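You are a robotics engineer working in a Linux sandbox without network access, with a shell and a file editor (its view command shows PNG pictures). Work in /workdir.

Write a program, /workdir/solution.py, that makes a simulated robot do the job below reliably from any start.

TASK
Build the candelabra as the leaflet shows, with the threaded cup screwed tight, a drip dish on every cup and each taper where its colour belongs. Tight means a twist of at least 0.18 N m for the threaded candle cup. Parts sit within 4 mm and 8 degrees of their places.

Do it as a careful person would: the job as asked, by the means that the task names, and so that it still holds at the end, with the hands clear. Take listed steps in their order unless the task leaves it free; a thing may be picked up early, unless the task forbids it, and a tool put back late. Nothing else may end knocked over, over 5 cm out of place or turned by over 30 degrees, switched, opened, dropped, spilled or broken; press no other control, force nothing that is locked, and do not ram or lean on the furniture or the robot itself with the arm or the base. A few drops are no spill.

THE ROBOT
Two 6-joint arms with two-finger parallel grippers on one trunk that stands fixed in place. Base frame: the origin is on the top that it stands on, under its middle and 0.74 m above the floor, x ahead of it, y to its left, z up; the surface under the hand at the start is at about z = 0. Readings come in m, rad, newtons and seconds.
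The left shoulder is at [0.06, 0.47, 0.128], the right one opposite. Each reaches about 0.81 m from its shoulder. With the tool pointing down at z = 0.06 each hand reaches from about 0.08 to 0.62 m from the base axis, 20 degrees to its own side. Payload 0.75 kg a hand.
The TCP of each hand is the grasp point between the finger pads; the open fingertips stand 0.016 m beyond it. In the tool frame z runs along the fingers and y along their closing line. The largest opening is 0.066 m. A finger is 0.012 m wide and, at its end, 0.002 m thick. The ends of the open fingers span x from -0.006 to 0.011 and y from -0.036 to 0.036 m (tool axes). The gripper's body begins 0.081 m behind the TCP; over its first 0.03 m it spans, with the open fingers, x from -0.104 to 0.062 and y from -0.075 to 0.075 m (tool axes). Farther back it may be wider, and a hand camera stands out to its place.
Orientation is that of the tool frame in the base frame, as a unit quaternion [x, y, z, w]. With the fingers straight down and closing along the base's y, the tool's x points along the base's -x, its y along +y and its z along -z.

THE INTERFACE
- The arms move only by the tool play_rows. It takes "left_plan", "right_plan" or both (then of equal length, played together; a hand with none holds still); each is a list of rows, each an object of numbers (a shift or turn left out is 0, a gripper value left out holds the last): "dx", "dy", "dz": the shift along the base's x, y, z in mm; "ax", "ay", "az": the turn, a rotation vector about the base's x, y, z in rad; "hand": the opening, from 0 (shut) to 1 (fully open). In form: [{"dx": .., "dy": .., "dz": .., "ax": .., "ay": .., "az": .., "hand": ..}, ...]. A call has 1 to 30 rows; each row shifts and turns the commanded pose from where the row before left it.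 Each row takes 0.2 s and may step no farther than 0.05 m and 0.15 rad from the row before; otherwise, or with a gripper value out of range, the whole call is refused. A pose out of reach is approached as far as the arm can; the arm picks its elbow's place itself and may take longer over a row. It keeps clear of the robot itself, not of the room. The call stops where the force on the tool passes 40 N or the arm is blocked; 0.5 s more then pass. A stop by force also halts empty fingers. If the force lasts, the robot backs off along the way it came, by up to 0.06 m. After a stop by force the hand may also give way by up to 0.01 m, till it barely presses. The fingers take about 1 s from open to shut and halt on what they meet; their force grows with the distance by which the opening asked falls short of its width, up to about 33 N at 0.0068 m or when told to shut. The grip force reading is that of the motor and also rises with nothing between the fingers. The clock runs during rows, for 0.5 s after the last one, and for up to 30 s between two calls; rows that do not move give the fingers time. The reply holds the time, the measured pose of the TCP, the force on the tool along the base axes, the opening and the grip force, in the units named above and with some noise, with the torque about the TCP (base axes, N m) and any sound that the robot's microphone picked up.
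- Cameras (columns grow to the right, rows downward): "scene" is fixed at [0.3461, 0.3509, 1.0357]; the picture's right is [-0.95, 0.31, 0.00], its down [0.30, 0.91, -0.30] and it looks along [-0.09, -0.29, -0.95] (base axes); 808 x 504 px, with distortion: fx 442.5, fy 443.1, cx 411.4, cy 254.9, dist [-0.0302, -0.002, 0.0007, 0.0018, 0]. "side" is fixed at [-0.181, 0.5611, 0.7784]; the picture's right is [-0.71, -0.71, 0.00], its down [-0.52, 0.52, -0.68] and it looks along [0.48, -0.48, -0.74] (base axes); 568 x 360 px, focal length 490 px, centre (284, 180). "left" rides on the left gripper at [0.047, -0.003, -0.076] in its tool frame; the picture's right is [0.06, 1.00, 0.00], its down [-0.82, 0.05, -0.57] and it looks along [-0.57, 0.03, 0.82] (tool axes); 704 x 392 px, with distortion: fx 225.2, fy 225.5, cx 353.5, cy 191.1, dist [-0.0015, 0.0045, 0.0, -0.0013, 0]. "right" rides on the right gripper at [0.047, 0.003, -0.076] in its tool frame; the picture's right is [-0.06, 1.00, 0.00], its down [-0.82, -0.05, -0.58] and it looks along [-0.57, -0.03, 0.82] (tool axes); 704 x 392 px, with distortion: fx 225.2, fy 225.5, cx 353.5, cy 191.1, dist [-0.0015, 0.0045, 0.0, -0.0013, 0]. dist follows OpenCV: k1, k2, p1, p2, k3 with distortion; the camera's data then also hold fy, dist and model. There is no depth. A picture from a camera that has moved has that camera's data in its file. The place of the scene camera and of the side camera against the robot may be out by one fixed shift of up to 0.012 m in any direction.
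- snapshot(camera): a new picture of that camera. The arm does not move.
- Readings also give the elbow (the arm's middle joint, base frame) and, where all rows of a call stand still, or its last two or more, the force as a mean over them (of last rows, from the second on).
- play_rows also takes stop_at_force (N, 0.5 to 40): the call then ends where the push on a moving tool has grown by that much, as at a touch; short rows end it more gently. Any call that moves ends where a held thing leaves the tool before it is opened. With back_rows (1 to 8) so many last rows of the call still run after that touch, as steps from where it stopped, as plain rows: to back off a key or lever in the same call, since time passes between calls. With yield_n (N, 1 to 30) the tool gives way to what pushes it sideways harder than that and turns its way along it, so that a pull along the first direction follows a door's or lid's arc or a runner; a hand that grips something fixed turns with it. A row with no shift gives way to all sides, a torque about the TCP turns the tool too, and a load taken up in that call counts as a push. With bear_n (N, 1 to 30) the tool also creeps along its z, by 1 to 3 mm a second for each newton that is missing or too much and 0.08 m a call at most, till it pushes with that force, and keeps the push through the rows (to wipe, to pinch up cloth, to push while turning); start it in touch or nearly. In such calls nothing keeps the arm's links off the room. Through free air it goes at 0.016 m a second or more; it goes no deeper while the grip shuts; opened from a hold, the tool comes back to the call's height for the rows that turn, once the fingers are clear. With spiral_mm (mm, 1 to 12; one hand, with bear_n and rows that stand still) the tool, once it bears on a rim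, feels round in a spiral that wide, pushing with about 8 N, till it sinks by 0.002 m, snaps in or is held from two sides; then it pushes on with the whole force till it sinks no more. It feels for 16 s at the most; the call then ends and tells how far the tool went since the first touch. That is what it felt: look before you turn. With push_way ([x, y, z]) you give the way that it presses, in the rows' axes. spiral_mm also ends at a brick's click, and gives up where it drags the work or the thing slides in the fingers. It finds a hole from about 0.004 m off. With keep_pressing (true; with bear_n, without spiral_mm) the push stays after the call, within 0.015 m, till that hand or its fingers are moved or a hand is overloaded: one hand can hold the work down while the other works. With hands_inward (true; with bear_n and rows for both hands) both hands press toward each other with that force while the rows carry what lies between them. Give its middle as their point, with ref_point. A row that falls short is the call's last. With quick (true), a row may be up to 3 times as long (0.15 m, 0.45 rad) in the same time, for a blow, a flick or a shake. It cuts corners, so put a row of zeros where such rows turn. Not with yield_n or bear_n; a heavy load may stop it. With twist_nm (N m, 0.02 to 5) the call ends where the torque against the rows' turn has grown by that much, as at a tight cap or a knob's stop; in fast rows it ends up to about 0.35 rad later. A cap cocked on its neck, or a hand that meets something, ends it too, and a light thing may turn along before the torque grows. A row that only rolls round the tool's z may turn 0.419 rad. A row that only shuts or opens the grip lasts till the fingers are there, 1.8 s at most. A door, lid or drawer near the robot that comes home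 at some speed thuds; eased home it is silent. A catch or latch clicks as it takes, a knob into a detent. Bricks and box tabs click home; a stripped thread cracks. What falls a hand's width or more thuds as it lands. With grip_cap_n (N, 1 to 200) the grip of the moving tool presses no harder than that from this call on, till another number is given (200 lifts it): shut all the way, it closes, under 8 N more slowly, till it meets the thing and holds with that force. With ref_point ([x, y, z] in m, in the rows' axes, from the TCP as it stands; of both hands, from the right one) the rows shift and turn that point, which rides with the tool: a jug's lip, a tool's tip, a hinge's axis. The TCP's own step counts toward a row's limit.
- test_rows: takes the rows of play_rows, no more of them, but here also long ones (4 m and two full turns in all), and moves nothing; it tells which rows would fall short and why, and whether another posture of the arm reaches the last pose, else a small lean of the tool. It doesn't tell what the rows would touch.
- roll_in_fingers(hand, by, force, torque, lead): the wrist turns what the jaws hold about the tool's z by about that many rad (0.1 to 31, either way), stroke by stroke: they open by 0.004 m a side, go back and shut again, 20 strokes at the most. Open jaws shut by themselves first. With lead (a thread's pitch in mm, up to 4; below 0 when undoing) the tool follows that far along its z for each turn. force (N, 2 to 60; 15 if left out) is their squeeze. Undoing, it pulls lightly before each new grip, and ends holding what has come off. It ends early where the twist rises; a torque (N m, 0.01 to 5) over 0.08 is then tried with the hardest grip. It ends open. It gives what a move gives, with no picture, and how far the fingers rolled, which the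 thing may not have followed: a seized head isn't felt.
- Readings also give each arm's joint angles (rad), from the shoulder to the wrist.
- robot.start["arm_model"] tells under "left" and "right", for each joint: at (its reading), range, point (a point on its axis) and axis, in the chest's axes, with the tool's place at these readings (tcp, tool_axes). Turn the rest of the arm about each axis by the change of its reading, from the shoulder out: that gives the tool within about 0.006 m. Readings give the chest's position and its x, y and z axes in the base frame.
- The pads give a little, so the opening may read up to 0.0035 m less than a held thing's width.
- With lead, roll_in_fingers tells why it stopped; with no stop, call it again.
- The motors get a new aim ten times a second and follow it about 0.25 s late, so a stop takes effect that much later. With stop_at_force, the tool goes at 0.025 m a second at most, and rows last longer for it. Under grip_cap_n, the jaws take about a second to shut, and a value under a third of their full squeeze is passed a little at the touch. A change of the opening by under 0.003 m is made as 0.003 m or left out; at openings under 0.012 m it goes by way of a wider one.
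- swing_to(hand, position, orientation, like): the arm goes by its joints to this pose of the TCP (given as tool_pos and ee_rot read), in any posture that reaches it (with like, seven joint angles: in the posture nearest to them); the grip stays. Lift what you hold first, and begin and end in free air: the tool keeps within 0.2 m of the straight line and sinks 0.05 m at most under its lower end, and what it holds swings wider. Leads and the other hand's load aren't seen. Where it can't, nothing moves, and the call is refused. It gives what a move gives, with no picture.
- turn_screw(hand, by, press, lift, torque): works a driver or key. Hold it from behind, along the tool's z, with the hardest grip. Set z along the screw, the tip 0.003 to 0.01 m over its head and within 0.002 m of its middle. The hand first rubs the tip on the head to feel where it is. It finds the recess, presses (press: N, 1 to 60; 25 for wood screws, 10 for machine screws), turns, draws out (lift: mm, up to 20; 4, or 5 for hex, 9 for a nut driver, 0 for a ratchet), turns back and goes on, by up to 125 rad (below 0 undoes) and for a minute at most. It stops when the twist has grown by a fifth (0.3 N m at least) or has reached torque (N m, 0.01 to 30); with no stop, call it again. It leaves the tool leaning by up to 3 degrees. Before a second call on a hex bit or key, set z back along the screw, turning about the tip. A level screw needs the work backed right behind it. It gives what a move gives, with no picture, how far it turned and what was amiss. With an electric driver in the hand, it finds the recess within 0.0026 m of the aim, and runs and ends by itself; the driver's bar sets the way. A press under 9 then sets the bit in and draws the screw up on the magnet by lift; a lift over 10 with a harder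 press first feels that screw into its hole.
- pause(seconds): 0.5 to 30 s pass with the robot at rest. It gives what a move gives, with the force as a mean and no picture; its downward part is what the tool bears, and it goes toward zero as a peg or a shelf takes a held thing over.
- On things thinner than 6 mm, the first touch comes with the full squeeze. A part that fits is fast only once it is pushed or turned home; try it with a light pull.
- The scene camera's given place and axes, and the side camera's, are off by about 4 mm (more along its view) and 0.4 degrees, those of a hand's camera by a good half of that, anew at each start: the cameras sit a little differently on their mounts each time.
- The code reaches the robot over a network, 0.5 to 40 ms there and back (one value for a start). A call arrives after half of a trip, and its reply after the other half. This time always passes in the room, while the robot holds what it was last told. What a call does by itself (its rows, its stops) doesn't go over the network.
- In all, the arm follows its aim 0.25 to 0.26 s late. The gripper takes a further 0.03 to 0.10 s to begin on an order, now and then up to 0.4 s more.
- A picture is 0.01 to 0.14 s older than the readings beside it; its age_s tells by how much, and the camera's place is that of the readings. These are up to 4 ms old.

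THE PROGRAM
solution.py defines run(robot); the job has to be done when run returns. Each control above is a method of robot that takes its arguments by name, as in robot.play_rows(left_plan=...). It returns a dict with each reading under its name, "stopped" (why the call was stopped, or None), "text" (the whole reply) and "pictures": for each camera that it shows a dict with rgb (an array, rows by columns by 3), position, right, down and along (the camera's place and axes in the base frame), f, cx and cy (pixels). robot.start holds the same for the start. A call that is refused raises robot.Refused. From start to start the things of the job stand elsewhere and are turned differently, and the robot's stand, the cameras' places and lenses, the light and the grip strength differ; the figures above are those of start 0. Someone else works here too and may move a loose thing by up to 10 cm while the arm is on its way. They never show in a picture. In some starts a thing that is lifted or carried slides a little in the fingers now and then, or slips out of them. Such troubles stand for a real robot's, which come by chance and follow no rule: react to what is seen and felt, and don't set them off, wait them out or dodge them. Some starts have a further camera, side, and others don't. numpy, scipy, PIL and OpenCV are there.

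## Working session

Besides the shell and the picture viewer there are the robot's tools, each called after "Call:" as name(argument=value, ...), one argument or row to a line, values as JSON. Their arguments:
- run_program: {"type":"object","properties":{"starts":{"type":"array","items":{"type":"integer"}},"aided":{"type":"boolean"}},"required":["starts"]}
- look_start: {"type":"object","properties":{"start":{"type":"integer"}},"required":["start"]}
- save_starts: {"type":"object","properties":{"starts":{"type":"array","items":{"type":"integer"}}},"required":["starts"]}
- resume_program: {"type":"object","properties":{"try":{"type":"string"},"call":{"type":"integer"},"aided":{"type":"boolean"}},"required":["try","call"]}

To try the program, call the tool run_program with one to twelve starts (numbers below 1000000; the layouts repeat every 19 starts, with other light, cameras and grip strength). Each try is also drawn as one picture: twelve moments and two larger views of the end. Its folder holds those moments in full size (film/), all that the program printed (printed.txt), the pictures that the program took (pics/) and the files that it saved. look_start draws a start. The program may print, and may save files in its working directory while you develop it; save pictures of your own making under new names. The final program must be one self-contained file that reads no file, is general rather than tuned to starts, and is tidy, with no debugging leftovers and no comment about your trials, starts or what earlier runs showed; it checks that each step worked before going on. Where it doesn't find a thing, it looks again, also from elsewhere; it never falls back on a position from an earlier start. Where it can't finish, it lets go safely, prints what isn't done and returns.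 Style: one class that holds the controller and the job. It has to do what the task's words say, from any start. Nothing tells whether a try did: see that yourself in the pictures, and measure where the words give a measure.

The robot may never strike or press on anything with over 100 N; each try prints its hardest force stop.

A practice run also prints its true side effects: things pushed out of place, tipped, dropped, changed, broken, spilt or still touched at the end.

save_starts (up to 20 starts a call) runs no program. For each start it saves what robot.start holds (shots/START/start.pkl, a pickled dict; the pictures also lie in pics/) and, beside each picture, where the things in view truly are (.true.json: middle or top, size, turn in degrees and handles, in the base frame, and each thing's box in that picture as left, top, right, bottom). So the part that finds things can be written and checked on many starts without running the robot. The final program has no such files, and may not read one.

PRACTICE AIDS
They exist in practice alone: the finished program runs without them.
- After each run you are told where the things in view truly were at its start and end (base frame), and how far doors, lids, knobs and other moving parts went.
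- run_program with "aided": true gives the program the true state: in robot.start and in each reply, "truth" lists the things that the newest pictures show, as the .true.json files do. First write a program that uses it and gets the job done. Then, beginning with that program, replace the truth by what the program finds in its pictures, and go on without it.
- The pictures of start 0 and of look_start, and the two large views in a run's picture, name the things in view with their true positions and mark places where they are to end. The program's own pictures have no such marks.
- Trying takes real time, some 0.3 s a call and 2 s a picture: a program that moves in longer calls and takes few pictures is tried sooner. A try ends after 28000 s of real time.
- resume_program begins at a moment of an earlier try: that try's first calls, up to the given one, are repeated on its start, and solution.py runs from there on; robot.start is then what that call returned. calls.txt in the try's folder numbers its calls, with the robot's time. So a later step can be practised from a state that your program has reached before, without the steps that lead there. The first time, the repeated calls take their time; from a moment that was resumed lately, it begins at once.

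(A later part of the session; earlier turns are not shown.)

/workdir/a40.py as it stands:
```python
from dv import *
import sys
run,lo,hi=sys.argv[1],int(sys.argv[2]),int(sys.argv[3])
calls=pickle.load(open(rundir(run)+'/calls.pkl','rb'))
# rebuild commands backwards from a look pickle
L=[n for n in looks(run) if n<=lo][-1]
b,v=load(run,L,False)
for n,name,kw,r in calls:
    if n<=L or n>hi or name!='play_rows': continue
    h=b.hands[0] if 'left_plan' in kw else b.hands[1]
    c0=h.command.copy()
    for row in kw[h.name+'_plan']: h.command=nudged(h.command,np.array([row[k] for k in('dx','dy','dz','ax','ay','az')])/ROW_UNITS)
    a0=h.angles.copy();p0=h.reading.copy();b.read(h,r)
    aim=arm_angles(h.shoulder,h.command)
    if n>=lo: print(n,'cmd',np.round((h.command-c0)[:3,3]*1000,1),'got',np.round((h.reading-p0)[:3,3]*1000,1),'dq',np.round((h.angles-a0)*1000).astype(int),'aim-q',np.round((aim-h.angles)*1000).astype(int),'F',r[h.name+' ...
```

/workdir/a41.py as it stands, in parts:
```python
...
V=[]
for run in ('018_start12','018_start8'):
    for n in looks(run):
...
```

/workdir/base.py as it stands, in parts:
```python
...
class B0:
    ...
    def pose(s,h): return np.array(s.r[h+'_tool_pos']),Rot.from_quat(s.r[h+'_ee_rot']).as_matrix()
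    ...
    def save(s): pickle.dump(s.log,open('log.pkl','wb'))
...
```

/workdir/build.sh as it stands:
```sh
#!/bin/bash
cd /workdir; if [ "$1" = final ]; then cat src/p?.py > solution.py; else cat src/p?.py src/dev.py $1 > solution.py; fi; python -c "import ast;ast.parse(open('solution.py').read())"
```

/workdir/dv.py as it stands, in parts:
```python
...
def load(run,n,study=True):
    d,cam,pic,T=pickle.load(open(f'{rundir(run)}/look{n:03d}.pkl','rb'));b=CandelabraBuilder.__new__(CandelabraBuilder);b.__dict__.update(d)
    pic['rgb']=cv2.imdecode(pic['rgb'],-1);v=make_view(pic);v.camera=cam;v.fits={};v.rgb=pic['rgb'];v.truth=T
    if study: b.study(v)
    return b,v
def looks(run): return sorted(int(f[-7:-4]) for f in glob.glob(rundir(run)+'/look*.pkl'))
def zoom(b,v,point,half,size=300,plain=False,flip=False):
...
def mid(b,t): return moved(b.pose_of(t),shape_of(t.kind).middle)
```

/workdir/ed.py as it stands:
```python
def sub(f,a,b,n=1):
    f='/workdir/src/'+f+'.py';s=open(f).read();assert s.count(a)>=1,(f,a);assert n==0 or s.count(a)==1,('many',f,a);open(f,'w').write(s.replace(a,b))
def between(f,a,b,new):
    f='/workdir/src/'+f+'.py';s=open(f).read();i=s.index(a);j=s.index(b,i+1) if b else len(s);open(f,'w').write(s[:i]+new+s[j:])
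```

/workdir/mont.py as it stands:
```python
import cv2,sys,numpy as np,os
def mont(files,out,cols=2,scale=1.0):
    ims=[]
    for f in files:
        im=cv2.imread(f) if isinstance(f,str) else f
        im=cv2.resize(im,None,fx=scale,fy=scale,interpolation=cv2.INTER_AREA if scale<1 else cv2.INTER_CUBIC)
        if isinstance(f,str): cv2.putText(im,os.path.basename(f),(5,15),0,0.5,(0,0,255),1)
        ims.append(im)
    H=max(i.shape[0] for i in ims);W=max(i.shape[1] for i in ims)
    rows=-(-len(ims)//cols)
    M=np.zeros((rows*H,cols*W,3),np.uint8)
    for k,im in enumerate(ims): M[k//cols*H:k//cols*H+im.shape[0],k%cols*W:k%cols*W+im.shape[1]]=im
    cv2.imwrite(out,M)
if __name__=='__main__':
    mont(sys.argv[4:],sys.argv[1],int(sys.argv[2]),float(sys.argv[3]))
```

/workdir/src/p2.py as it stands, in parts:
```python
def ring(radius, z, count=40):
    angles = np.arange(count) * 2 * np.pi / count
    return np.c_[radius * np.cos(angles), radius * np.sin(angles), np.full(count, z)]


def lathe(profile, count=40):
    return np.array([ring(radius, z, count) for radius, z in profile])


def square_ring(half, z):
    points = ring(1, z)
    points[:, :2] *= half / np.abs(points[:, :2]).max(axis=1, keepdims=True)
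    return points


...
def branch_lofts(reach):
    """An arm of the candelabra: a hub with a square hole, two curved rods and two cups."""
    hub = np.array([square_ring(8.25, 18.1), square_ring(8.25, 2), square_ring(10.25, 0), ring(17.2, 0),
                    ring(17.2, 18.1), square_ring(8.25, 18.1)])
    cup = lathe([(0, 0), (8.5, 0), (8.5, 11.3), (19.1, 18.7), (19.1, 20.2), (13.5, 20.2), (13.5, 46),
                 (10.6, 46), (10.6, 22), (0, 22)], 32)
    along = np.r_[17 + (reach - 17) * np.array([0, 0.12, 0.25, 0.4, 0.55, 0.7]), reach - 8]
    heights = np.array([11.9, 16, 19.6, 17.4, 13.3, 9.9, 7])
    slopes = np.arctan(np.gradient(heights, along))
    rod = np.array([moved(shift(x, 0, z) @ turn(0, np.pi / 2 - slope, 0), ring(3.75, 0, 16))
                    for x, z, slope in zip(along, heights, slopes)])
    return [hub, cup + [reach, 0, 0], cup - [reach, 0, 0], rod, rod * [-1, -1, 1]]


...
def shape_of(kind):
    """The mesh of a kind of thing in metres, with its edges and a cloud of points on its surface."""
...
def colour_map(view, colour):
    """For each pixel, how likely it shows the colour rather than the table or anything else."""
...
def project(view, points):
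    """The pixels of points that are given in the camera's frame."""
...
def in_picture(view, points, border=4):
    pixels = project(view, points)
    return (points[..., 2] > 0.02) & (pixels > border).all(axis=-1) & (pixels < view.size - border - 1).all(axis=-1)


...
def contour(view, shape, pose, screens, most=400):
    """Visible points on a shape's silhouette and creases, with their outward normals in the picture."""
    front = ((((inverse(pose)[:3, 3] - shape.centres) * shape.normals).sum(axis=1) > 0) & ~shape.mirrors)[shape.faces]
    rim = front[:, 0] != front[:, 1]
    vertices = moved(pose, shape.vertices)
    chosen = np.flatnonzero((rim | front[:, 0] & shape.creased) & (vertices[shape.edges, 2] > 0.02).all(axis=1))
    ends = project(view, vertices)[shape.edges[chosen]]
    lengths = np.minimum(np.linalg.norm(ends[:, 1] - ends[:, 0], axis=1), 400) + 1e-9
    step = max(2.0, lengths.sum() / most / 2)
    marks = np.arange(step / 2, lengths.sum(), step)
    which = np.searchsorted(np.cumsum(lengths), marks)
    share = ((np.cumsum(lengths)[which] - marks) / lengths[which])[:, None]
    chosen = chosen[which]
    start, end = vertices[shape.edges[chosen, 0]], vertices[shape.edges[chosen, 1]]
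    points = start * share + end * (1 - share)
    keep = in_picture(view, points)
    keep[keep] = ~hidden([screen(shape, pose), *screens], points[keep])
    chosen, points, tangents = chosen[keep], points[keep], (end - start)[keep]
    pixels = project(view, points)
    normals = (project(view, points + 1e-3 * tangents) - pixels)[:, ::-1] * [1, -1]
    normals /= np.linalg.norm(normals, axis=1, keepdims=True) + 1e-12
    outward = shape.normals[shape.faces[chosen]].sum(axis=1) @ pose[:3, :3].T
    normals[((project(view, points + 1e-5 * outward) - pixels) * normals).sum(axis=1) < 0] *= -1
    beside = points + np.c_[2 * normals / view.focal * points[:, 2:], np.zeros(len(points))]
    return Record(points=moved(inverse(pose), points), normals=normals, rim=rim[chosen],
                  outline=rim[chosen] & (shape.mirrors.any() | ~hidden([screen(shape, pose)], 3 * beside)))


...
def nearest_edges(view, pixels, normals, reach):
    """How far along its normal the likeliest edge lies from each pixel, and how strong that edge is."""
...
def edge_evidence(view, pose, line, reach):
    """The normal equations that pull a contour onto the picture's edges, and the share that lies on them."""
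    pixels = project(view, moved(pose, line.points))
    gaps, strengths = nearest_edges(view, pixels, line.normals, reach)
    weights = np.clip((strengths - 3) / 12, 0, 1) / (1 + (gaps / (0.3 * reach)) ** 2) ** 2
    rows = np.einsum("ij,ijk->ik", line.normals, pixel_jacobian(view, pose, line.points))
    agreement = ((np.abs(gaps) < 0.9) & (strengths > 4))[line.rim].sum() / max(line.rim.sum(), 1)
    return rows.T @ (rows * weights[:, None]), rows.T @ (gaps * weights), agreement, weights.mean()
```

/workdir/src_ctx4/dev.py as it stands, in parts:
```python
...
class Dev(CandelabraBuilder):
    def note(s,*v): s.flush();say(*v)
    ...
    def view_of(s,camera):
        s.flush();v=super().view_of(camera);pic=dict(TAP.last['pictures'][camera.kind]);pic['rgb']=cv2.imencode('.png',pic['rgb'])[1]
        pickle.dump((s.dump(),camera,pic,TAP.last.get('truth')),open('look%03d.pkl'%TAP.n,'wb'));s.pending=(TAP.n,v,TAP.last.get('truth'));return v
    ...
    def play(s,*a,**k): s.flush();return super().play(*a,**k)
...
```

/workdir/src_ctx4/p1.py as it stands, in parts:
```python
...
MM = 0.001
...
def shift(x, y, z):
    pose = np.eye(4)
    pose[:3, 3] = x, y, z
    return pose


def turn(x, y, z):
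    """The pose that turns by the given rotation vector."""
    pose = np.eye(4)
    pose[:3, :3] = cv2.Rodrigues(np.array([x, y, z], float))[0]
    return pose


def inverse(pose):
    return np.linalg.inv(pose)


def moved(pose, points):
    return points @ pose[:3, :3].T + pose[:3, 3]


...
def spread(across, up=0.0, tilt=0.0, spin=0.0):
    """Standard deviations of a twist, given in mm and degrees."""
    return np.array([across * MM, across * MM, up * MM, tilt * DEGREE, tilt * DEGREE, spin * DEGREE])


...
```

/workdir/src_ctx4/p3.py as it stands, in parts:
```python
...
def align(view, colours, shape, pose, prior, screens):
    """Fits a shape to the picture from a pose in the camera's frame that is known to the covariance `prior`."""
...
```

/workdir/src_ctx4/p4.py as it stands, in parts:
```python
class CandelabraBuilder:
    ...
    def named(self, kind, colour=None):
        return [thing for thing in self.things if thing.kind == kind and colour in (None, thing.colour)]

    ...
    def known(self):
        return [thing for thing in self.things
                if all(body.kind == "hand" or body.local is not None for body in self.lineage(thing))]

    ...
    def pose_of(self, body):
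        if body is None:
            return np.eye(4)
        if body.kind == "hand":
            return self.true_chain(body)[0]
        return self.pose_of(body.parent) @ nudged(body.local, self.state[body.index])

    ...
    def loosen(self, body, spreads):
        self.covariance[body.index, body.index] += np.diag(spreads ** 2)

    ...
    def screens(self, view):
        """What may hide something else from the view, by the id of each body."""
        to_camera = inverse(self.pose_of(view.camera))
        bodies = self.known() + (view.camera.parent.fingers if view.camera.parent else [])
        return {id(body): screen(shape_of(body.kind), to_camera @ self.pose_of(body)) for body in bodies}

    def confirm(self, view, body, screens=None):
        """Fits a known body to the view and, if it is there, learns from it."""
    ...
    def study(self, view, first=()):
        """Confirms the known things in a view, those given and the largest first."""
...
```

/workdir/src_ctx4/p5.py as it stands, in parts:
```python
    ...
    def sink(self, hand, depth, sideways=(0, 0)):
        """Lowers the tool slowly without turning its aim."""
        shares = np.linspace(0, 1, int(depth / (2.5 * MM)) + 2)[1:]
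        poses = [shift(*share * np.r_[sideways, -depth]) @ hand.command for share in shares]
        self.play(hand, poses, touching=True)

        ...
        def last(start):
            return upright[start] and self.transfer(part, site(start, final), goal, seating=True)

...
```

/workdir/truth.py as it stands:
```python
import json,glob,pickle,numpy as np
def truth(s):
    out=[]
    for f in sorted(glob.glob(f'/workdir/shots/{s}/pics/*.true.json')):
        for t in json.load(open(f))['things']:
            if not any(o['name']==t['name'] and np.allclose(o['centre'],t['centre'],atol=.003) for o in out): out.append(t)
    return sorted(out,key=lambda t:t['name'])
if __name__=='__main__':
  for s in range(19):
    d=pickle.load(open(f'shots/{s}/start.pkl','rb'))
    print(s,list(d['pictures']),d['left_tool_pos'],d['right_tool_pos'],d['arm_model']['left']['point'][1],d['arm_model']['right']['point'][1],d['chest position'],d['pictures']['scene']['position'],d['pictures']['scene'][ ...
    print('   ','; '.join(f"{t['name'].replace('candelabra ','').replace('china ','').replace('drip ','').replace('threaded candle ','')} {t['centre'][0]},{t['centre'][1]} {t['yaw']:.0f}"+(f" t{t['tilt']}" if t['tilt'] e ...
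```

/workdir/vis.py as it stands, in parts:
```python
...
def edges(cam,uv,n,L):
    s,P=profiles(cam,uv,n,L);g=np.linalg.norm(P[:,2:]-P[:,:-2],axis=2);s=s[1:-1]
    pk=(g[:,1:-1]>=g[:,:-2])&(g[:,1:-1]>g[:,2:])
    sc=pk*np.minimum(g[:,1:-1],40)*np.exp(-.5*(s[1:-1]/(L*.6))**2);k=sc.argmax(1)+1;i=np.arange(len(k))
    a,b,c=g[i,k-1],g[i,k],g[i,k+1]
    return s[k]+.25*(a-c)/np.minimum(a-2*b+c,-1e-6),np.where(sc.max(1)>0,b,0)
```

View /workdir/v/z.png

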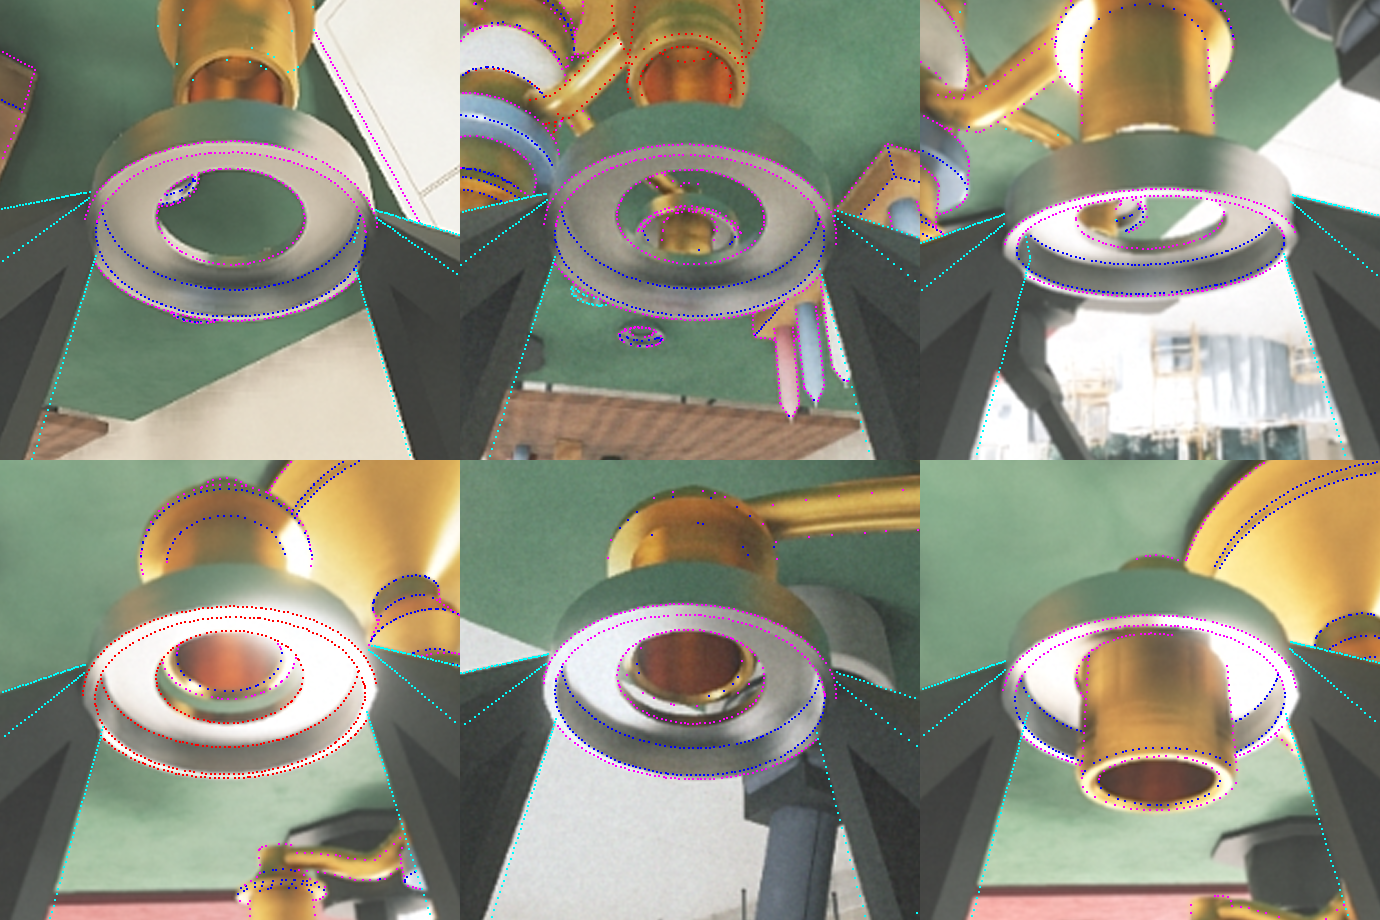

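```bash
cd /workdir && cat > a42.py <<'E'
from dv import *
import sys
rows=[];ims=[]
for run in ('018_start12','018_start8'):
    for n in looks(run)[::2]:
        if n>430: continue
        b,v=load(run,n,False)
        h=v.camera.parent
        if h is None: continue
        for t in b.known():
            if t.kind.endswith('arm'):
                P=inverse(b.pose_of(v.camera))@b.pose_of(t);reach=.11 if t.kind[0]=='l' else .08
                C=moved(P,np.array([[reach,0,.03],[-reach,0,.03],[0,0,.01]]))
                if ((np.linalg.norm(C,axis=1)<0.16)&in_picture(v,C)).any():
                    S=[f for k,f in b.screens(v).items() if k!=id(t)]
                    f=align(v,colour_map(v,'brass'),shape_of(t.kind),P,np.diag(spread(.7,.7,.4,.4)**2),S)
                    if f is None or f.agreement<.4: continue
                    l=contour(v,shape_of(t.kind),f.pose,S,1500);X=moved(f.pose,l.points);g,s=nearest_edges(v,project(v,X),l.normals,3)
                    p=l.points*1000;x=abs(p[:,0])
                    rows.append(np.c_[x,np.hypot(x-reach*1000,p[:,1]),p[:,2],g*X[:,2]/v.focal[0]*1000,s,l.rim,np.full(len(x),reach),X[:,2],l.normals@((project(v,X+f.pose[:3,2]*1e-3)-project(v,X)).mean(0)),g][X[:,2]<.17])
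T=np.vstack(rows);np.save('armres.npy',T)
x,r,z,g,s,rim,reach,d,up,gp=T.T
def rep(name,m):
    for k in (1,0):
        mm=m&(rim==k);ok=mm&(s>5)
        if mm.sum()>40: print('%-22s rim%d n=%5d seen %.2f med %.2f iqr %.2f agree %.2f'%(name,k,mm.sum(),ok.sum()/mm.sum(),np.median(g[ok]),np.subtract(*np.percentile(g[ok],[75,25])),(ok&(abs(gp)<.9)).sum()/mm.sum()))
cup=r<19.3
for nm,rr,zz in (('top out',13.5,(45.9,47)),('top in',10.6,(45.9,47)),('wall',13.5,(21,45)),('flange top',19.1,(20.1,20.3)),('flange low',19.1,(18.6,18.8)),('wall foot',13.5,(20.1,20.3)),('stem',8.5,(.1,11)),('stem bot',8.5,(-1,.1)),('floor',10.6,(21,23))):
    rep(nm,cup&(abs(r-rr)<.2)&(z>zz[0])&(z<zz[1]))
rep('cone',cup&(r>9)&(r<18.8)&(z>11.5)&(z<18.5))
for R in (.11,.08):
  for a in range(5):
    u=(x-17)/(R*1000-17);m=(reach==R)&(u>a*.17+.02)&(u<=a*.17+.19)&~cup
    for sg in (1,-1): rep('rod %d %d %s'%(R*1000,a,'up' if sg>0 else 'dn'),m&(up*sg>.4*abs(up).mean())&(rim==1))
rep('hub',x<17.3)
E
python a42.py
```

```text
top out                rim1 n= 1664 seen 0.96 med -0.03 iqr 0.33 agree 0.73
top out                rim0 n= 1736 seen 0.80 med 0.09 iqr 1.54 agree 0.17
top in                 rim1 n= 1398 seen 0.99 med -0.08 iqr 0.38 agree 0.69
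top in                 rim0 n= 1247 seen 0.83 med 0.00 iqr 0.80 agree 0.42
wall                   rim1 n= 1465 seen 0.94 med 0.05 iqr 0.42 agree 0.69
flange top             rim1 n=  789 seen 0.95 med -0.01 iqr 0.44 agree 0.69
flange top             rim0 n= 1644 seen 0.98 med -0.06 iqr 0.53 agree 0.68
flange low             rim1 n= 1444 seen 0.96 med -0.11 iqr 1.18 agree 0.35
flange low             rim0 n=  169 seen 0.95 med 1.17 iqr 0.55 agree 0.07
wall foot              rim0 n= 1152 seen 0.80 med 0.08 iqr 0.50 agree 0.55
stem                   rim1 n=   63 seen 0.97 med 0.21 iqr 0.93 agree 0.60
stem bot               rim1 n=  244 seen 0.99 med -0.05 iqr 0.34 agree 0.87
floor                  rim0 n=   86 seen 0.86 med -0.06 iqr 2.33 agree 0.14
cone                   rim1 n=  138 seen 0.90 med 0.38 iqr 1.06 agree 0.43
rod 110 0 up           rim1 n=  716 seen 0.99 med 0.17 iqr 0.47 agree 0.73
rod 110 0 dn           rim1 n=  748 seen 0.97 med 0.29 iqr 0.47 agree 0.58
rod 110 1 up           rim1 n=  887 seen 0.99 med 0.17 iqr 0.32 agree 0.81
rod 110 1 dn           rim1 n=  795 seen 0.93 med 0.34 iqr 0.49 agree 0.43
rod 110 2 up           rim1 n=  702 seen 1.00 med -0.03 iqr 0.30 agree 0.75
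rod 110 2 dn           rim1 n=  529 seen 0.89 med 0.27 iqr 0.71 agree 0.33
rod 110 3 up           rim1 n=  380 seen 1.00 med -0.02 iqr 0.18 agree 0.93
rod 110 3 dn           rim1 n=  279 seen 0.97 med 0.18 iqr 0.58 agree 0.56
rod 110 4 up           rim1 n=  119 seen 1.00 med -0.03 iqr 0.34 agree 0.94
rod 110 4 dn           rim1 n=   83 seen 1.00 med 0.51 iqr 0.85 agree 0.49
rod 80 0 up            rim1 n=  269 seen 1.00 med -0.09 iqr 0.89 agree 0.51
rod 80 0 dn            rim1 n=  251 seen 0.78 med -0.23 iqr 0.80 agree 0.35
rod 80 1 up            rim1 n=  439 seen 0.99 med -0.05 iqr 0.49 agree 0.67
rod 80 1 dn            rim1 n=  379 seen 0.94 med -0.48 iqr 0.92 agree 0.21
rod 80 2 up            rim1 n=  455 seen 0.99 med 0.08 iqr 0.28 agree 0.80
rod 80 2 dn            rim1 n=  407 seen 0.95 med -0.20 iqr 0.96 agree 0.33
rod 80 3 up            rim1 n=  366 seen 0.99 med 0.00 iqr 0.21 agree 0.87
rod 80 3 dn            rim1 n=  351 seen 0.91 med 0.28 iqr 1.02 agree 0.28
hub                    rim1 n= 5148 seen 0.96 med -0.03 iqr 0.45 agree 0.67
hub                    rim0 n= 2369 seen 0.93 med -0.07 iqr 0.31 agree 0.74
```

```bash
cd /workdir && cat > a43.py <<'E'
from dv import *
import dv
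V=[]
for run in ('018_start12','018_start8'):
    for n in looks(run):
        if n>640: continue
        b,v=load(run,n,False)
        h=v.camera.parent
        if h is None: continue
        for t in b.known():
            if t.kind.endswith('arm'):
                P=inverse(b.pose_of(v.camera))@b.pose_of(t);reach=.11 if t.kind[0]=='l' else .08
                C=moved(P,np.array([[reach,0,.03],[-reach,0,.03],[0,0,.01]]))
                eye=inverse(P)[:3,3]
                if ((np.linalg.norm(C,axis=1)<0.18)&in_picture(v,C)).any() and not any(k==t.kind and np.linalg.norm(eye-e)<.025 for k,e,*_ in V):
                    S=[f for k,f in b.screens(v).items() if k!=id(t)]
                    f=align(v,colour_map(v,'brass'),shape_of(t.kind),P,np.diag(spread(.7,.7,.4,.4)**2),S)
                    if f is None or f.agreement<.4: continue
                    v.image=v.image;V.append([t.kind,eye,v,f.pose,S,run,n])
print(len(V))
def lofts(reach,p):
    hub = np.array([square_ring(8.25, 18.1), square_ring(8.25, 2), square_ring(10.25, 0), ring(17.2, 0),ring(17.2, 18.1), square_ring(8.25, 18.1)])
    cup = lathe([(0, 0), (p['sr'], 0), (p['sr'], p['sz']), (p['fr'], p['fz']), (p['fr'], p['ft']), (13.5, p['ft']), (13.5, 46),(10.6, 46), (10.6, 22), (0, 22)], 32)
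    along = np.r_[17 + (reach - 17) * np.array([0, 0.12, 0.25, 0.4, 0.55, 0.7]), reach - 8]
    heights = np.array([p['h%d_%d'%(reach,i)] for i in range(7)])
    slopes = np.arctan(np.gradient(heights, along))
    rod = np.array([moved(shift(x, 0, z) @ turn(0, np.pi / 2 - slope, 0), ring(p['rr'], 0, 16)) for x, z, slope in zip(along, heights, slopes)])
    return [hub, cup + [reach, 0, 0], cup - [reach, 0, 0], rod, rod * [-1, -1, 1]]
p=dict(sr=8.5,sz=11.3,fr=19.1,fz=18.7,ft=20.2,rr=3.75)
for R in (110,80): p.update({'h%d_%d'%(R,i):h for i,h in enumerate([11.9, 16, 19.6, 17.4, 13.3, 9.9, 7])})
sp=surface_points;dv.surface_points=lambda c,s:c[:,0]
def cost(p,only=None,update=False):
    dv.branch_lofts=lambda R:lofts(R,p);shape_of.cache_clear();c=[];ag=[]
    for e in V:
        kind,eye,v,P,S=e[:5]
        if only and kind!=only: continue
        if update:
            f=align(v,colour_map(v,'brass'),shape_of(kind),P,np.diag(spread(.3,.3,.2,.2)**2),S);P=e[3]=f.pose;ag.append(f.agreement)
        l=contour(v,shape_of(kind),P,S,500);X=moved(P,l.points);g,s=nearest_edges(v,project(v,X),l.normals,3)
        m=l.rim&(X[:,2]<.2);c.append(np.where(s>5,np.minimum((g*X[:,2]/v.focal[0]*1000)**2,.6),.6)[m])
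    if update: print('agree',np.mean(ag))
    return np.concatenate(c).mean()
for rnd,st in enumerate((.8,.5,.3,.2)):
    print(rnd,cost(p,update=True))
    for k in p:
        only={'h11':'long arm','h80':'short arm'}.get(k[:3]);s=st*(.3 if k in('rr','fr','ft') else 1);c0=cost(p,only)
        for sg in (1,-1):
            moved_=False
            while (c:=cost({**p,k:p[k]+sg*s},only))<c0-1e-5: p[k]+=sg*s;c0=c;moved_=True
            if moved_: break
    print({k:round(x,2) for k,x in p.items()},flush=True)
print(cost(p,update=True))
E
time python a43.py
```

```text
41Traceback (most recent call last):
  File "/workdir/a43.py", line 44, in <module>
    print(rnd,cost(p,update=True))
              ~~~~^^^^^^^^^^^^^^^
  File "/workdir/a43.py", line 38, in cost
    f=align(v,colour_map(v,'brass'),shape_of(kind),P,np.diag(spread(.3,.3,.2,.2)**2),S);P=e[3]=f.pose;ag.append(f.agreement)
                                                                                               ^^^^^^
AttributeError: 'NoneType' object has no attribute 'pose'

real	0m13.294s
user	0m14.473s
sys	0m0.562s
```

```bash
cd /workdir && sed -i 's/S);P=e\[3\]=f.pose;ag.append(f.agreement)/S)\n            if f: P=e[3]=f.pose;ag.append(f.agreement)/; s/        l=contour(v,shape_of(kind),P,S,500);X=/        l=contour(v,shape_of(kind),P,S,500)\n        if not len(l.points): continue\n        X=/' a43.py && time python a43.py | sed 's/np.float64//g'
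```

```text
41
agree 0.642684933089632
0 0.2269502492934971
{'sr': 8.5, 'sz': 11.3, 'fr': 19.1, 'fz': 20.3, 'ft': 20.68, 'rr': 3.75, 'h110_0': 11.1, 'h110_1': 16, 'h110_2': 19.6, 'h110_3': 17.4, 'h110_4': 13.3, 'h110_5': 9.9, 'h110_6': 7, 'h80_0': 11.9, 'h80_1': 15.2, 'h80_2': 19.6, 'h80_3': 17.4, 'h80_4': 13.3, 'h80_5': 9.9, 'h80_6': 7}
agree 0.6657825237757281
1 0.20312371194396317
{'sr': 8.5, 'sz': 11.3, 'fr': 19.1, 'fz': 20.8, 'ft': 20.68, 'rr': 3.75, 'h110_0': 11.6, 'h110_1': 16, 'h110_2': 19.6, 'h110_3': 17.9, 'h110_4': 13.3, 'h110_5': 9.9, 'h110_6': 7, 'h80_0': 12.4, 'h80_1': 15.2, 'h80_2': 20.1, 'h80_3': 17.4, 'h80_4': 13.3, 'h80_5': 9.9, 'h80_6': 7}
agree 0.6942584340115847
2 0.1956592408833012
{'sr': 8.5, 'sz': 11.0, 'fr': 19.1, 'fz': 20.8, 'ft': 20.59, 'rr': 3.75, 'h110_0': 11.6, 'h110_1': 16.3, 'h110_2': 19.6, 'h110_3': 17.9, 'h110_4': 13.3, 'h110_5': 9.9, 'h110_6': 7, 'h80_0': 12.7, 'h80_1': 15.2, 'h80_2': 20.1, 'h80_3': 17.4, 'h80_4': 13.3, 'h80_5': 9.9, 'h80_6': 7}
agree 0.6855478114473157
3 0.19656753911450892
{'sr': 8.5, 'sz': 11.0, 'fr': 19.04, 'fz': 20.8, 'ft': 20.59, 'rr': 3.81, 'h110_0': 11.6, 'h110_1': 16.3, 'h110_2': 19.6, 'h110_3': 17.5, 'h110_4': 13.3, 'h110_5': 9.9, 'h110_6': 7, 'h80_0': 12.7, 'h80_1': 15.2, 'h80_2': 19.7, 'h80_3': 17.6, 'h80_4': 13.3, 'h80_5': 9.9, 'h80_6': 7}
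agree 0.6795833200771673
0.19589644538553416
real	0m56.597s
user	1m0.509s
sys	0m0.368s
```

```bash
cd /workdir && python - <<'E'
from ed import *
sub('p2','''(8.5, 11.3), (19.1, 18.7), (19.1, 20.2), (13.5, 20.2), (13.5, 46),
                 (10.6, 46),''','''(8.5, 11), (19.1, 20.5), (13.5, 20.5), (13.5, 46), (10.6, 46),
                ''')
sub('p2','[11.9, 16, 19.6, 17.4, 13.3, 9.9, 7]','[12, 15.8, 19.6, 17.5, 13.3, 9.9, 7]')
E
python - <<'E'
from dv import *
ims=[]
for r,n,k,pt,hw in (('018_start8',414,'short arm',None,.06),('018_start12',198,'long arm',None,.06),('018_start8',332,'short arm',None,.06),('018_start8',309,'long arm',None,.06),('018_start8',123,'short arm',0,.07),('018_start8',45,'long arm',0,.08)):
    L=min(looks(r),key=lambda k:abs(k-n))
    b,v=load(r,L,False);t=b.named(k)[0];b.loosen(t,spread(.5,.5,.5,.5));b.confirm(v,t);b.confirm(v,t)
    E=b.pose_of(v.camera);R=.11 if k[0]=='l' else .08
    C=moved(b.pose_of(t),np.array([[R*.7,0,.02],[-R*.7,0,.02]]));C=C[np.argsort(np.linalg.norm(C-b.pose_of(v.camera.parent)[:3,3],axis=1))]
    ims.append(zoom(b,v,C[0] if pt is None else mid(b,t),hw,470));print(v.fits[id(t)].agreement)
cv2.imwrite('v/z.png',np.vstack([np.hstack(ims[i:i+3]) for i in (0,3)]))
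E
```

```text
0.6919831223628692Traceback (most recent call last):
  File "<stdin>", line 8, in <module>
AttributeError: 'NoneType' object has no attribute 'agreement'
```

View /workdir/v/z.png

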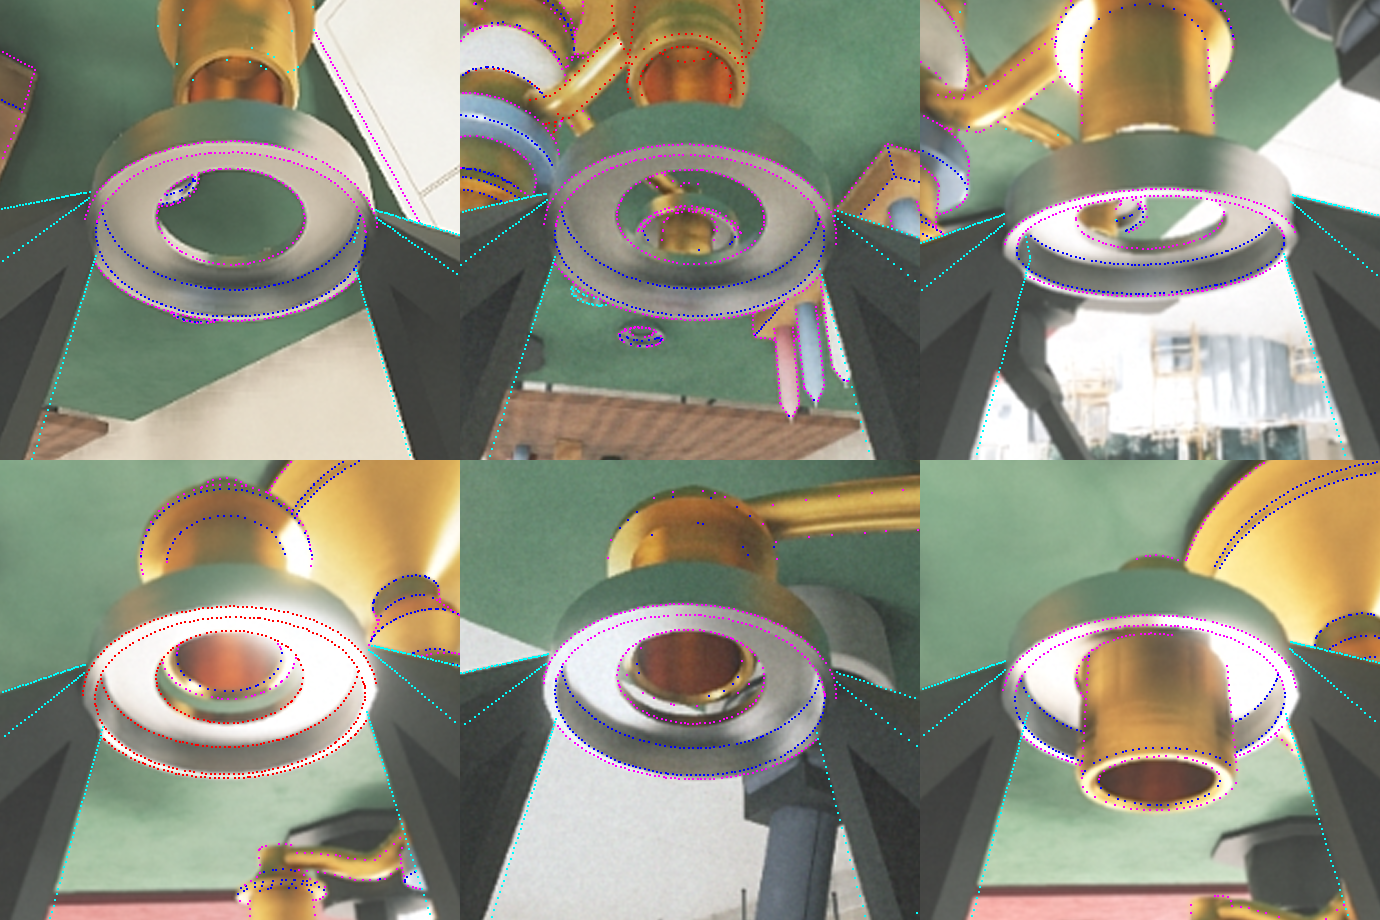

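```bash
cd /workdir && python - <<'E'
from ed import *
sub('p2','''    ends = project(view, vertices)[shape.edges[chosen]]
    lengths''','''    ends = project(view, vertices)[shape.edges[chosen]]
    inside = (ends.max(axis=1) > 0).all(axis=1) & (ends.min(axis=1) < view.size).all(axis=1)
    chosen, ends = chosen[inside], ends[inside]
    lengths''')
sub('p2','''    agreement = ((np.abs(gaps) < 0.9) & (strengths > 4))''','''    slack = 0.8 + 0.15 * MM * view.focal[0] / moved(pose, line.points)[:, 2]
    agreement = ((np.abs(gaps) < slack) & (strengths > 4))''')
E
cat > z2.py <<'E'
from dv import *
ims=[]
for r,n,k,pt,hw in (('018_start8',414,'short arm',None,.06),('018_start12',198,'long arm',None,.06),('018_start8',332,'short arm',None,.06),('018_start8',309,'long arm',None,.06),('018_start8',123,'short arm',0,.07),('018_start8',45,'long arm',0,.08)):
    L=min(looks(r),key=lambda k:abs(k-n))
    b,v=load(r,L,False);t=b.named(k)[0];b.loosen(t,spread(.5,.5,.5,.5));b.confirm(v,t);b.confirm(v,t)
    E=b.pose_of(v.camera);R=.11 if k[0]=='l' else .08
    C=moved(b.pose_of(t),np.array([[R*.7,0,.02],[-R*.7,0,.02]]));C=C[np.argsort(np.linalg.norm(C-b.pose_of(v.camera.parent)[:3,3],axis=1))]
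    ims.append(zoom(b,v,C[0] if pt is None else mid(b,t),hw,470));print(v.fits[id(t)].agreement,v.fits[id(t)].size)
cv2.imwrite('v/z.png',np.vstack([np.hstack(ims[i:i+3]) for i in (0,3)]))
E
python z2.py
```

```text
0.729957805907173 237
0.9274193548387096 248
0.6134020618556701 194
0.7804878048780488 246
0.6543624161073825 298
0.8402555910543131 313
```

View /workdir/v/z.png

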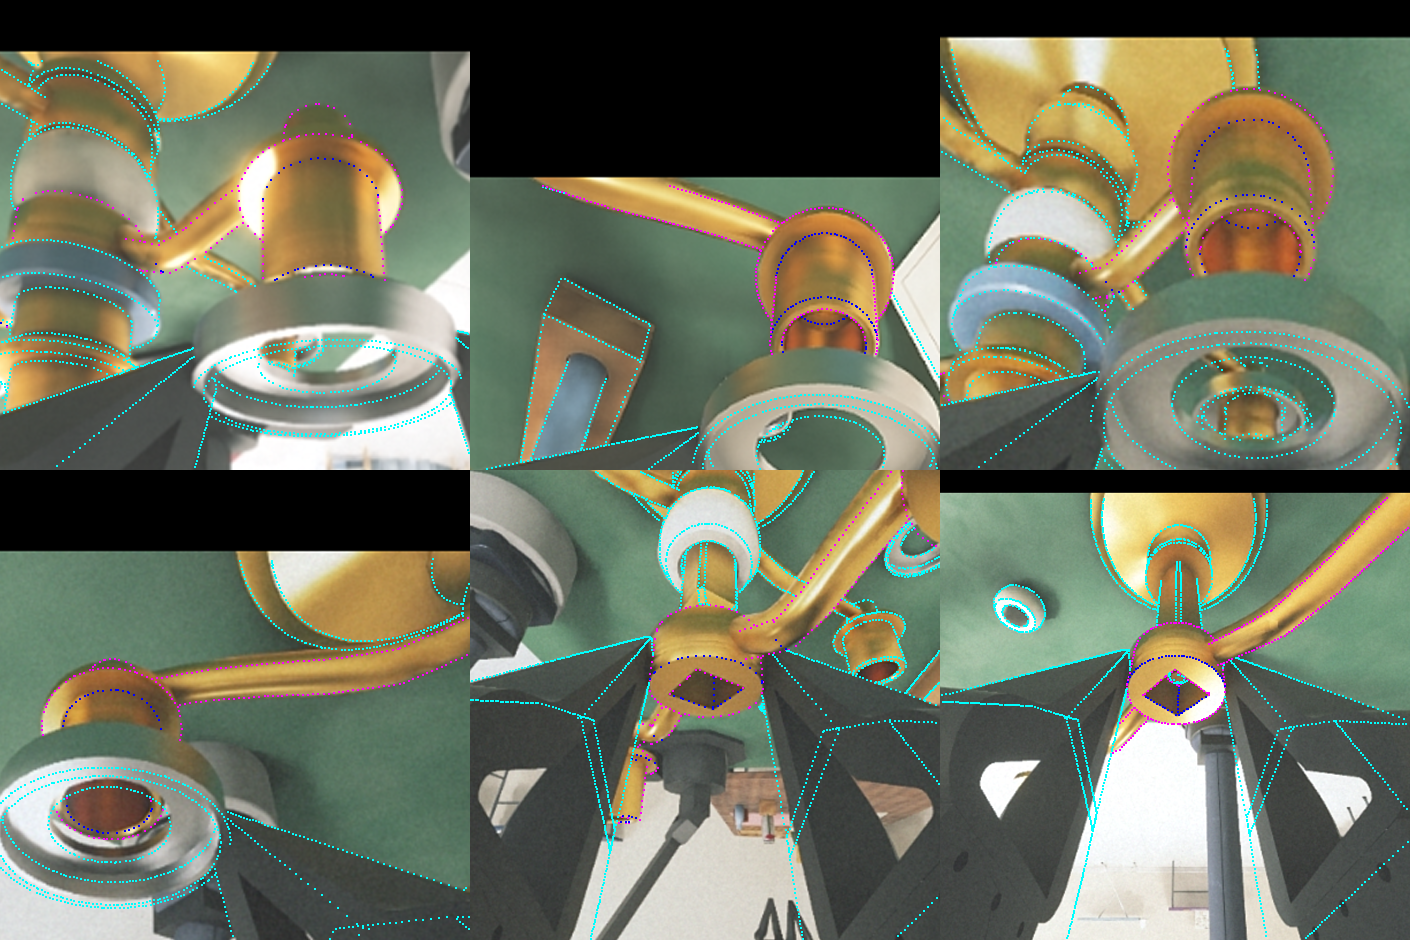

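```bash
cd /workdir
cat > m20.py <<'E'
RESUME=('/workdir/runs/018_start12/look181.pkl',181)
def tr(b,h,label):
    cup=b.named('cup')[0];v=b.view_of(h.camera);b.study(v)
    T=[(t['centre'],t['tilt'],t['yaw']) for t in TAP.last['truth'] if 'threaded' in t['name'] or 'foot' in t['name']]
    r=[c[3] for c in TAP.calls if c[1]!='snapshot'];r=r[-1] if r else TAP.start
    b.note(label,T,'z %.1f roll %.2f gap %.1f'%(h.reading[2,3]*1000,h.angles[5],h.gap*1000),r.get(h.name+'_wrist_force'),r.get(h.name+'_ft_torque'),r.get('stopped'),r.get('heard'))
def AGAIN(b):
    h=b.hands[0];tr(b,h,'start')
    b.sink(h,3*MM);tr(b,h,'sunk')
    while h.angles[5]<2.3:
        b.play(h,[shift(0,0,-0.15*MM*k)@h.command@turn(0,0,0.13*k) for k in range(1,6)],touching=True);tr(b,h,'rolled')
    for k in range(3):
        b.play(h,[shift(0,0,4*MM)@h.command],touching=True);tr(b,h,'pull')
E
./build.sh m20.py
```

```text
(no output)
```

Call:
resume_program(
  try="018_start12",
  call=181,
  aided=true,
)

```text
start 12: the program ran to its end; ended at 304 s after 17 calls; force stops 0; side effects: candelabra cup is still touched; picture: runs/019_start12/film.png
truly, at the start (base frame, m): candelabra foot middle [0.366, 0.061, 0.085], turned 13.0 degrees; long candelabra arm middle [0.249, 0.325, 0.023], turned -92.0 degrees; china bead middle [0.416, 0.382, 0.012], turned 119.0 degrees; short candelabra arm middle [0.327, 0.294, 0.023], turned -90.0 degrees; china collar middle [0.449, 0.21, 0.005], turned -178.0 degrees; drip dish middle [0.093, 0.011, 0.006], turned 78.0 degrees; blue taper middle [0.42, -0.071, 0.068], turned 0.0 degrees; drip dish middle [0.521, -0.065, 0.006], turned 108.0 degrees; blue taper middle [0.42, -0.227, 0.068], turned 0.0 degrees; drip dish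 middle [0.224, -0.161, 0.006], turned 119.0 degrees; pink taper middle [0.42, -0.279, 0.068], turned 0.0 degrees; drip dish middle [0.276, -0.259, 0.006], turned -84.0 degrees; pink taper middle [0.42, -0.123, 0.068], turned 0.0 degrees; drip dish middle [0.633, -0.189, 0.006], turned 132.0 degrees; cream taper middle [0.42, -0.175, 0.068], turned 0.0 degrees; threaded candle cup middle [0.097, 0.232, 0.019], turned 130.0 degrees
truly, at the end (base frame, m): candelabra foot middle [0.36, 0.062, 0.086], turned 8.0 degrees; long candelabra arm middle [0.359, 0.063, 0.112], turned -172.0 degrees; china bead middle [0.359, 0.063, 0.119], turned 48.0 degrees; short candelabra arm middle [0.359, 0.063, 0.154], turned -82.0 degrees; china collar middle [0.359, 0.064, 0.154], turned 151.0 degrees; drip dish middle [0.093, 0.011, 0.006], turned 78.0 degrees; blue taper middle [0.42, -0.071, 0.068], turned 0.0 degrees; drip dish middle [0.521, -0.065, 0.006], turned 108.0 degrees; blue taper middle [0.42, -0.227, 0.068], turned 0.0 degrees; drip dish middle [0.224, -0.161, 0.006], turned 119.0 degrees; pink taper middle [0.42, -0.279, 0.068], turned 0.0 degrees; drip dish middle [0.276, -0.259, 0.006], turned -84.0 degrees; pink taper middle [0.42, -0.123, 0.068], turned 0.0 degrees; drip dish middle [0.633, -0.189, 0.006], turned 132.0 degrees; cream taper middle [0.42, -0.175, 0.068], turned 0.0 degrees; threaded candle cup middle [0.359, 0.064, 0.187], turned 48.0 degrees
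```

```bash
cd /workdir && grep -v look runs/019_start12/log.txt | cut -c1-220
```

```text
182 0s start [([0.366, 0.061, 0.085], 0, 13.0), ([0.366, 0.062, 0.189], 1, -171.0)] z 209.9 roll 0.10 gap 26.4 [8.9, -11.7, 4.1] [0.13, 0.08, 0.0] None None
184 292s sunk [([0.366, 0.061, 0.085], 0, 13.0), ([0.366, 0.061, 0.186], 0, -169.0)] z 206.7 roll 0.10 gap 26.2 [10.5, -11.9, 4.9] [0.16, 0.18, -0.02] None None
186 294s rolled [([0.365, 0.061, 0.085], 0, 13.0), ([0.365, 0.062, 0.186], 0, 158.0)] z 210.1 roll 0.75 gap 26.4 [-2.4, 3.4, -12.9] [-0.09, -0.12, 0.02] None None
188 296s rolled [([0.361, 0.06, 0.085], 0, 8.0), ([0.361, 0.06, 0.186], 0, 124.0)] z 212.5 roll 1.39 gap 26.3 [-5.8, 7.5, -14.6] [-0.24, -0.16, 0.06] None None
190 298s rolled [([0.36, 0.061, 0.086], 1, 8.0), ([0.36, 0.062, 0.186], 1, 87.0)] z 213.4 roll 2.04 gap 26.3 [2.1, -3.6, -3.9] [-0.22, 0.01, 0.06] None None
192 300s rolled [([0.359, 0.062, 0.087], 1, 8.0), ([0.358, 0.064, 0.187], 1, 49.0)] z 213.9 roll 2.69 gap 26.3 [-4.7, 4.9, -11.7] [-0.44, 0.02, 0.03] None None
194 302s pull [([0.36, 0.062, 0.086], 1, 8.0), ([0.358, 0.064, 0.187], 1, 48.0)] z 213.8 roll 2.70 gap 26.3 [-4.2, 3.0, -10.5] [-0.47, -0.08, 0.04] None None
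196 303s pull [([0.36, 0.062, 0.086], 1, 8.0), ([0.358, 0.064, 0.187], 1, 48.0)] z 217.9 roll 2.70 gap 26.5 [-7.6, 9.2, -15.8] [-0.37, -0.09, 0.04] None None
198 304s pull [([0.36, 0.062, 0.086], 1, 8.0), ([0.359, 0.064, 0.187], 1, 48.0)] z 221.6 roll 2.70 gap 26.5 [-7.8, 8.8, -17.4] [-0.33, -0.08, 0.03] None None
198 304s real 39 cpu 4
```

```bash
cd /workdir && python a40.py 019_start12 183 198; python - <<'E'
import pickle
for n,name,kw,r in pickle.load(open('/workdir/runs/019_start12/calls.pkl','rb')):
    if n in (185,): print(kw);print(r['text'][:900])
E
```

```text
183 cmd [ 0.  0. -3.] got [ 0.2  0.2 -3.2] dq [  1  -6  22  -1 -17   0] aim-q [-13 -51  29  17 -18  -5] F [10.5, -11.9, 4.9]
185 cmd [ 0.   0.  -0.8] got [0.4 1.8 3.4] dq [  2  -2  -8   3  11 651] aim-q [-15 -50  41  14 -32  -6] F [-2.4, 3.4, -12.9]
187 cmd [ 0.   0.  -0.8] got [-2.1 -1.5  2.4] dq [ -4   5 -17  -3  14 638] aim-q [-11 -56  62  17 -49   7] F [-5.8, 7.5, -14.6]
189 cmd [ 0.   0.  -0.8] got [ 0.4 -1.   0.9] dq [ -3   4 -11   7   4 650] aim-q [ -8 -61  76  11 -56   7] F [2.1, -3.6, -3.9]
191 cmd [ 0.   0.  -0.8] got [-2.1 -0.6  0.5] dq [ -7   2  -5   7   9 648] aim-q [ -1 -64  86   3 -67   9] F [-4.7, 4.9, -11.7]
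193 cmd [0. 0. 4.] got [ 0.2 -0.3 -0.1] dq [-1  0  1  2 -3  6] aim-q [  0 -59  63   2 -48   2] F [-4.2, 3.0, -10.5]
195 cmd [0. 0. 4.] got [-0.5  0.7  4.1] dq [  0   6 -24   0  23   1] aim-q [  0 -60  65   1 -53   1] F [-7.6, 9.2, -15.8]
197 cmd [0. 0. 4.] got [-0.2  0.7  3.7] dq [  0   4 -21   1  18   0] aim-q [  0 -58  62   0 -54   0] F [-7.8, 8.8, -17.4]
{'left_plan': [{'dx': 0.0, 'dy': 0.0, 'dz': -0.15000000000001124, 'ax': -0.0009694393114339327, 'ay': -0.0066739878510818085, 'az': -0.12982495166024538}, {'dx': 0.0, 'dy': 0.0, 'dz': -0.14999999999998348, 'ax': -0.0009694393114339396, 'ay': -0.006673987851081818, 'az': -0.12982495166024546}, {'dx': 0.0, 'dy': 0.0, 'dz': -0.15000000000001124, 'ax': -0.0009694393114339361, 'ay': -0.006673987851081807, 'az': -0.12982495166024535}, {'dx': 0.0, 'dy': 0.0, 'dz': -0.14999999999998348, 'ax': -0.0009694393114339431, 'ay': -0.006673987851081812, 'az': -0.12982495166024544}, {'dx': 0.0, 'dy': 0.0, 'dz': -0.15000000000001124, 'ax': -0.0009694393114339327, 'ay': -0.006673987851081808, 'az': -0.12982495166024532}]}
time_s: 294.3
left_tool_pos: [0.3617, 0.0655, 0.2101]
left_ee_rot: [0.742, 0.669, -0.025, -0.005]
left_wrist_force: [-2.4, 3.4, -12.9]
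left_ft_torque: [-0.09, -0.12, 0.02]
left_finger_gap: 0.0264
left_gripper_force: 19.1
left_joint angles: [0.909, 0.569, 0.0, 0.798, 0.052, 1.78, -0.754]
left_elbow: [0.1898, 0.3029, 0.3491]
right_tool_pos: [0.2185, -0.5761, 0.2941]
right_ee_rot: [0.224, 0.974, -0.029, 0.011]
right_wrist_force: [-0.1, -0.1, 0.9]
right_ft_torque: [0.0, 0.0, -0.02]
right_finger_gap: 0.066
right_gripper_force: 0.0
right_joint angles: [-0.539, -0.553, 0.0, 1.857, -0.049, 1.798, -0.101]
right_elbow: [-0.0319, -0.415, 0.4149]
left joints allow a turn about the tool's z of: [2.269, -3.665]
chest position: [-0.0002, 0.0, 0.1281]
chest axes: [[1.0, 0.0, -0.0001], [0.0, 1.0, 0.0], [0.0001, 0.0, 1.0]]
```

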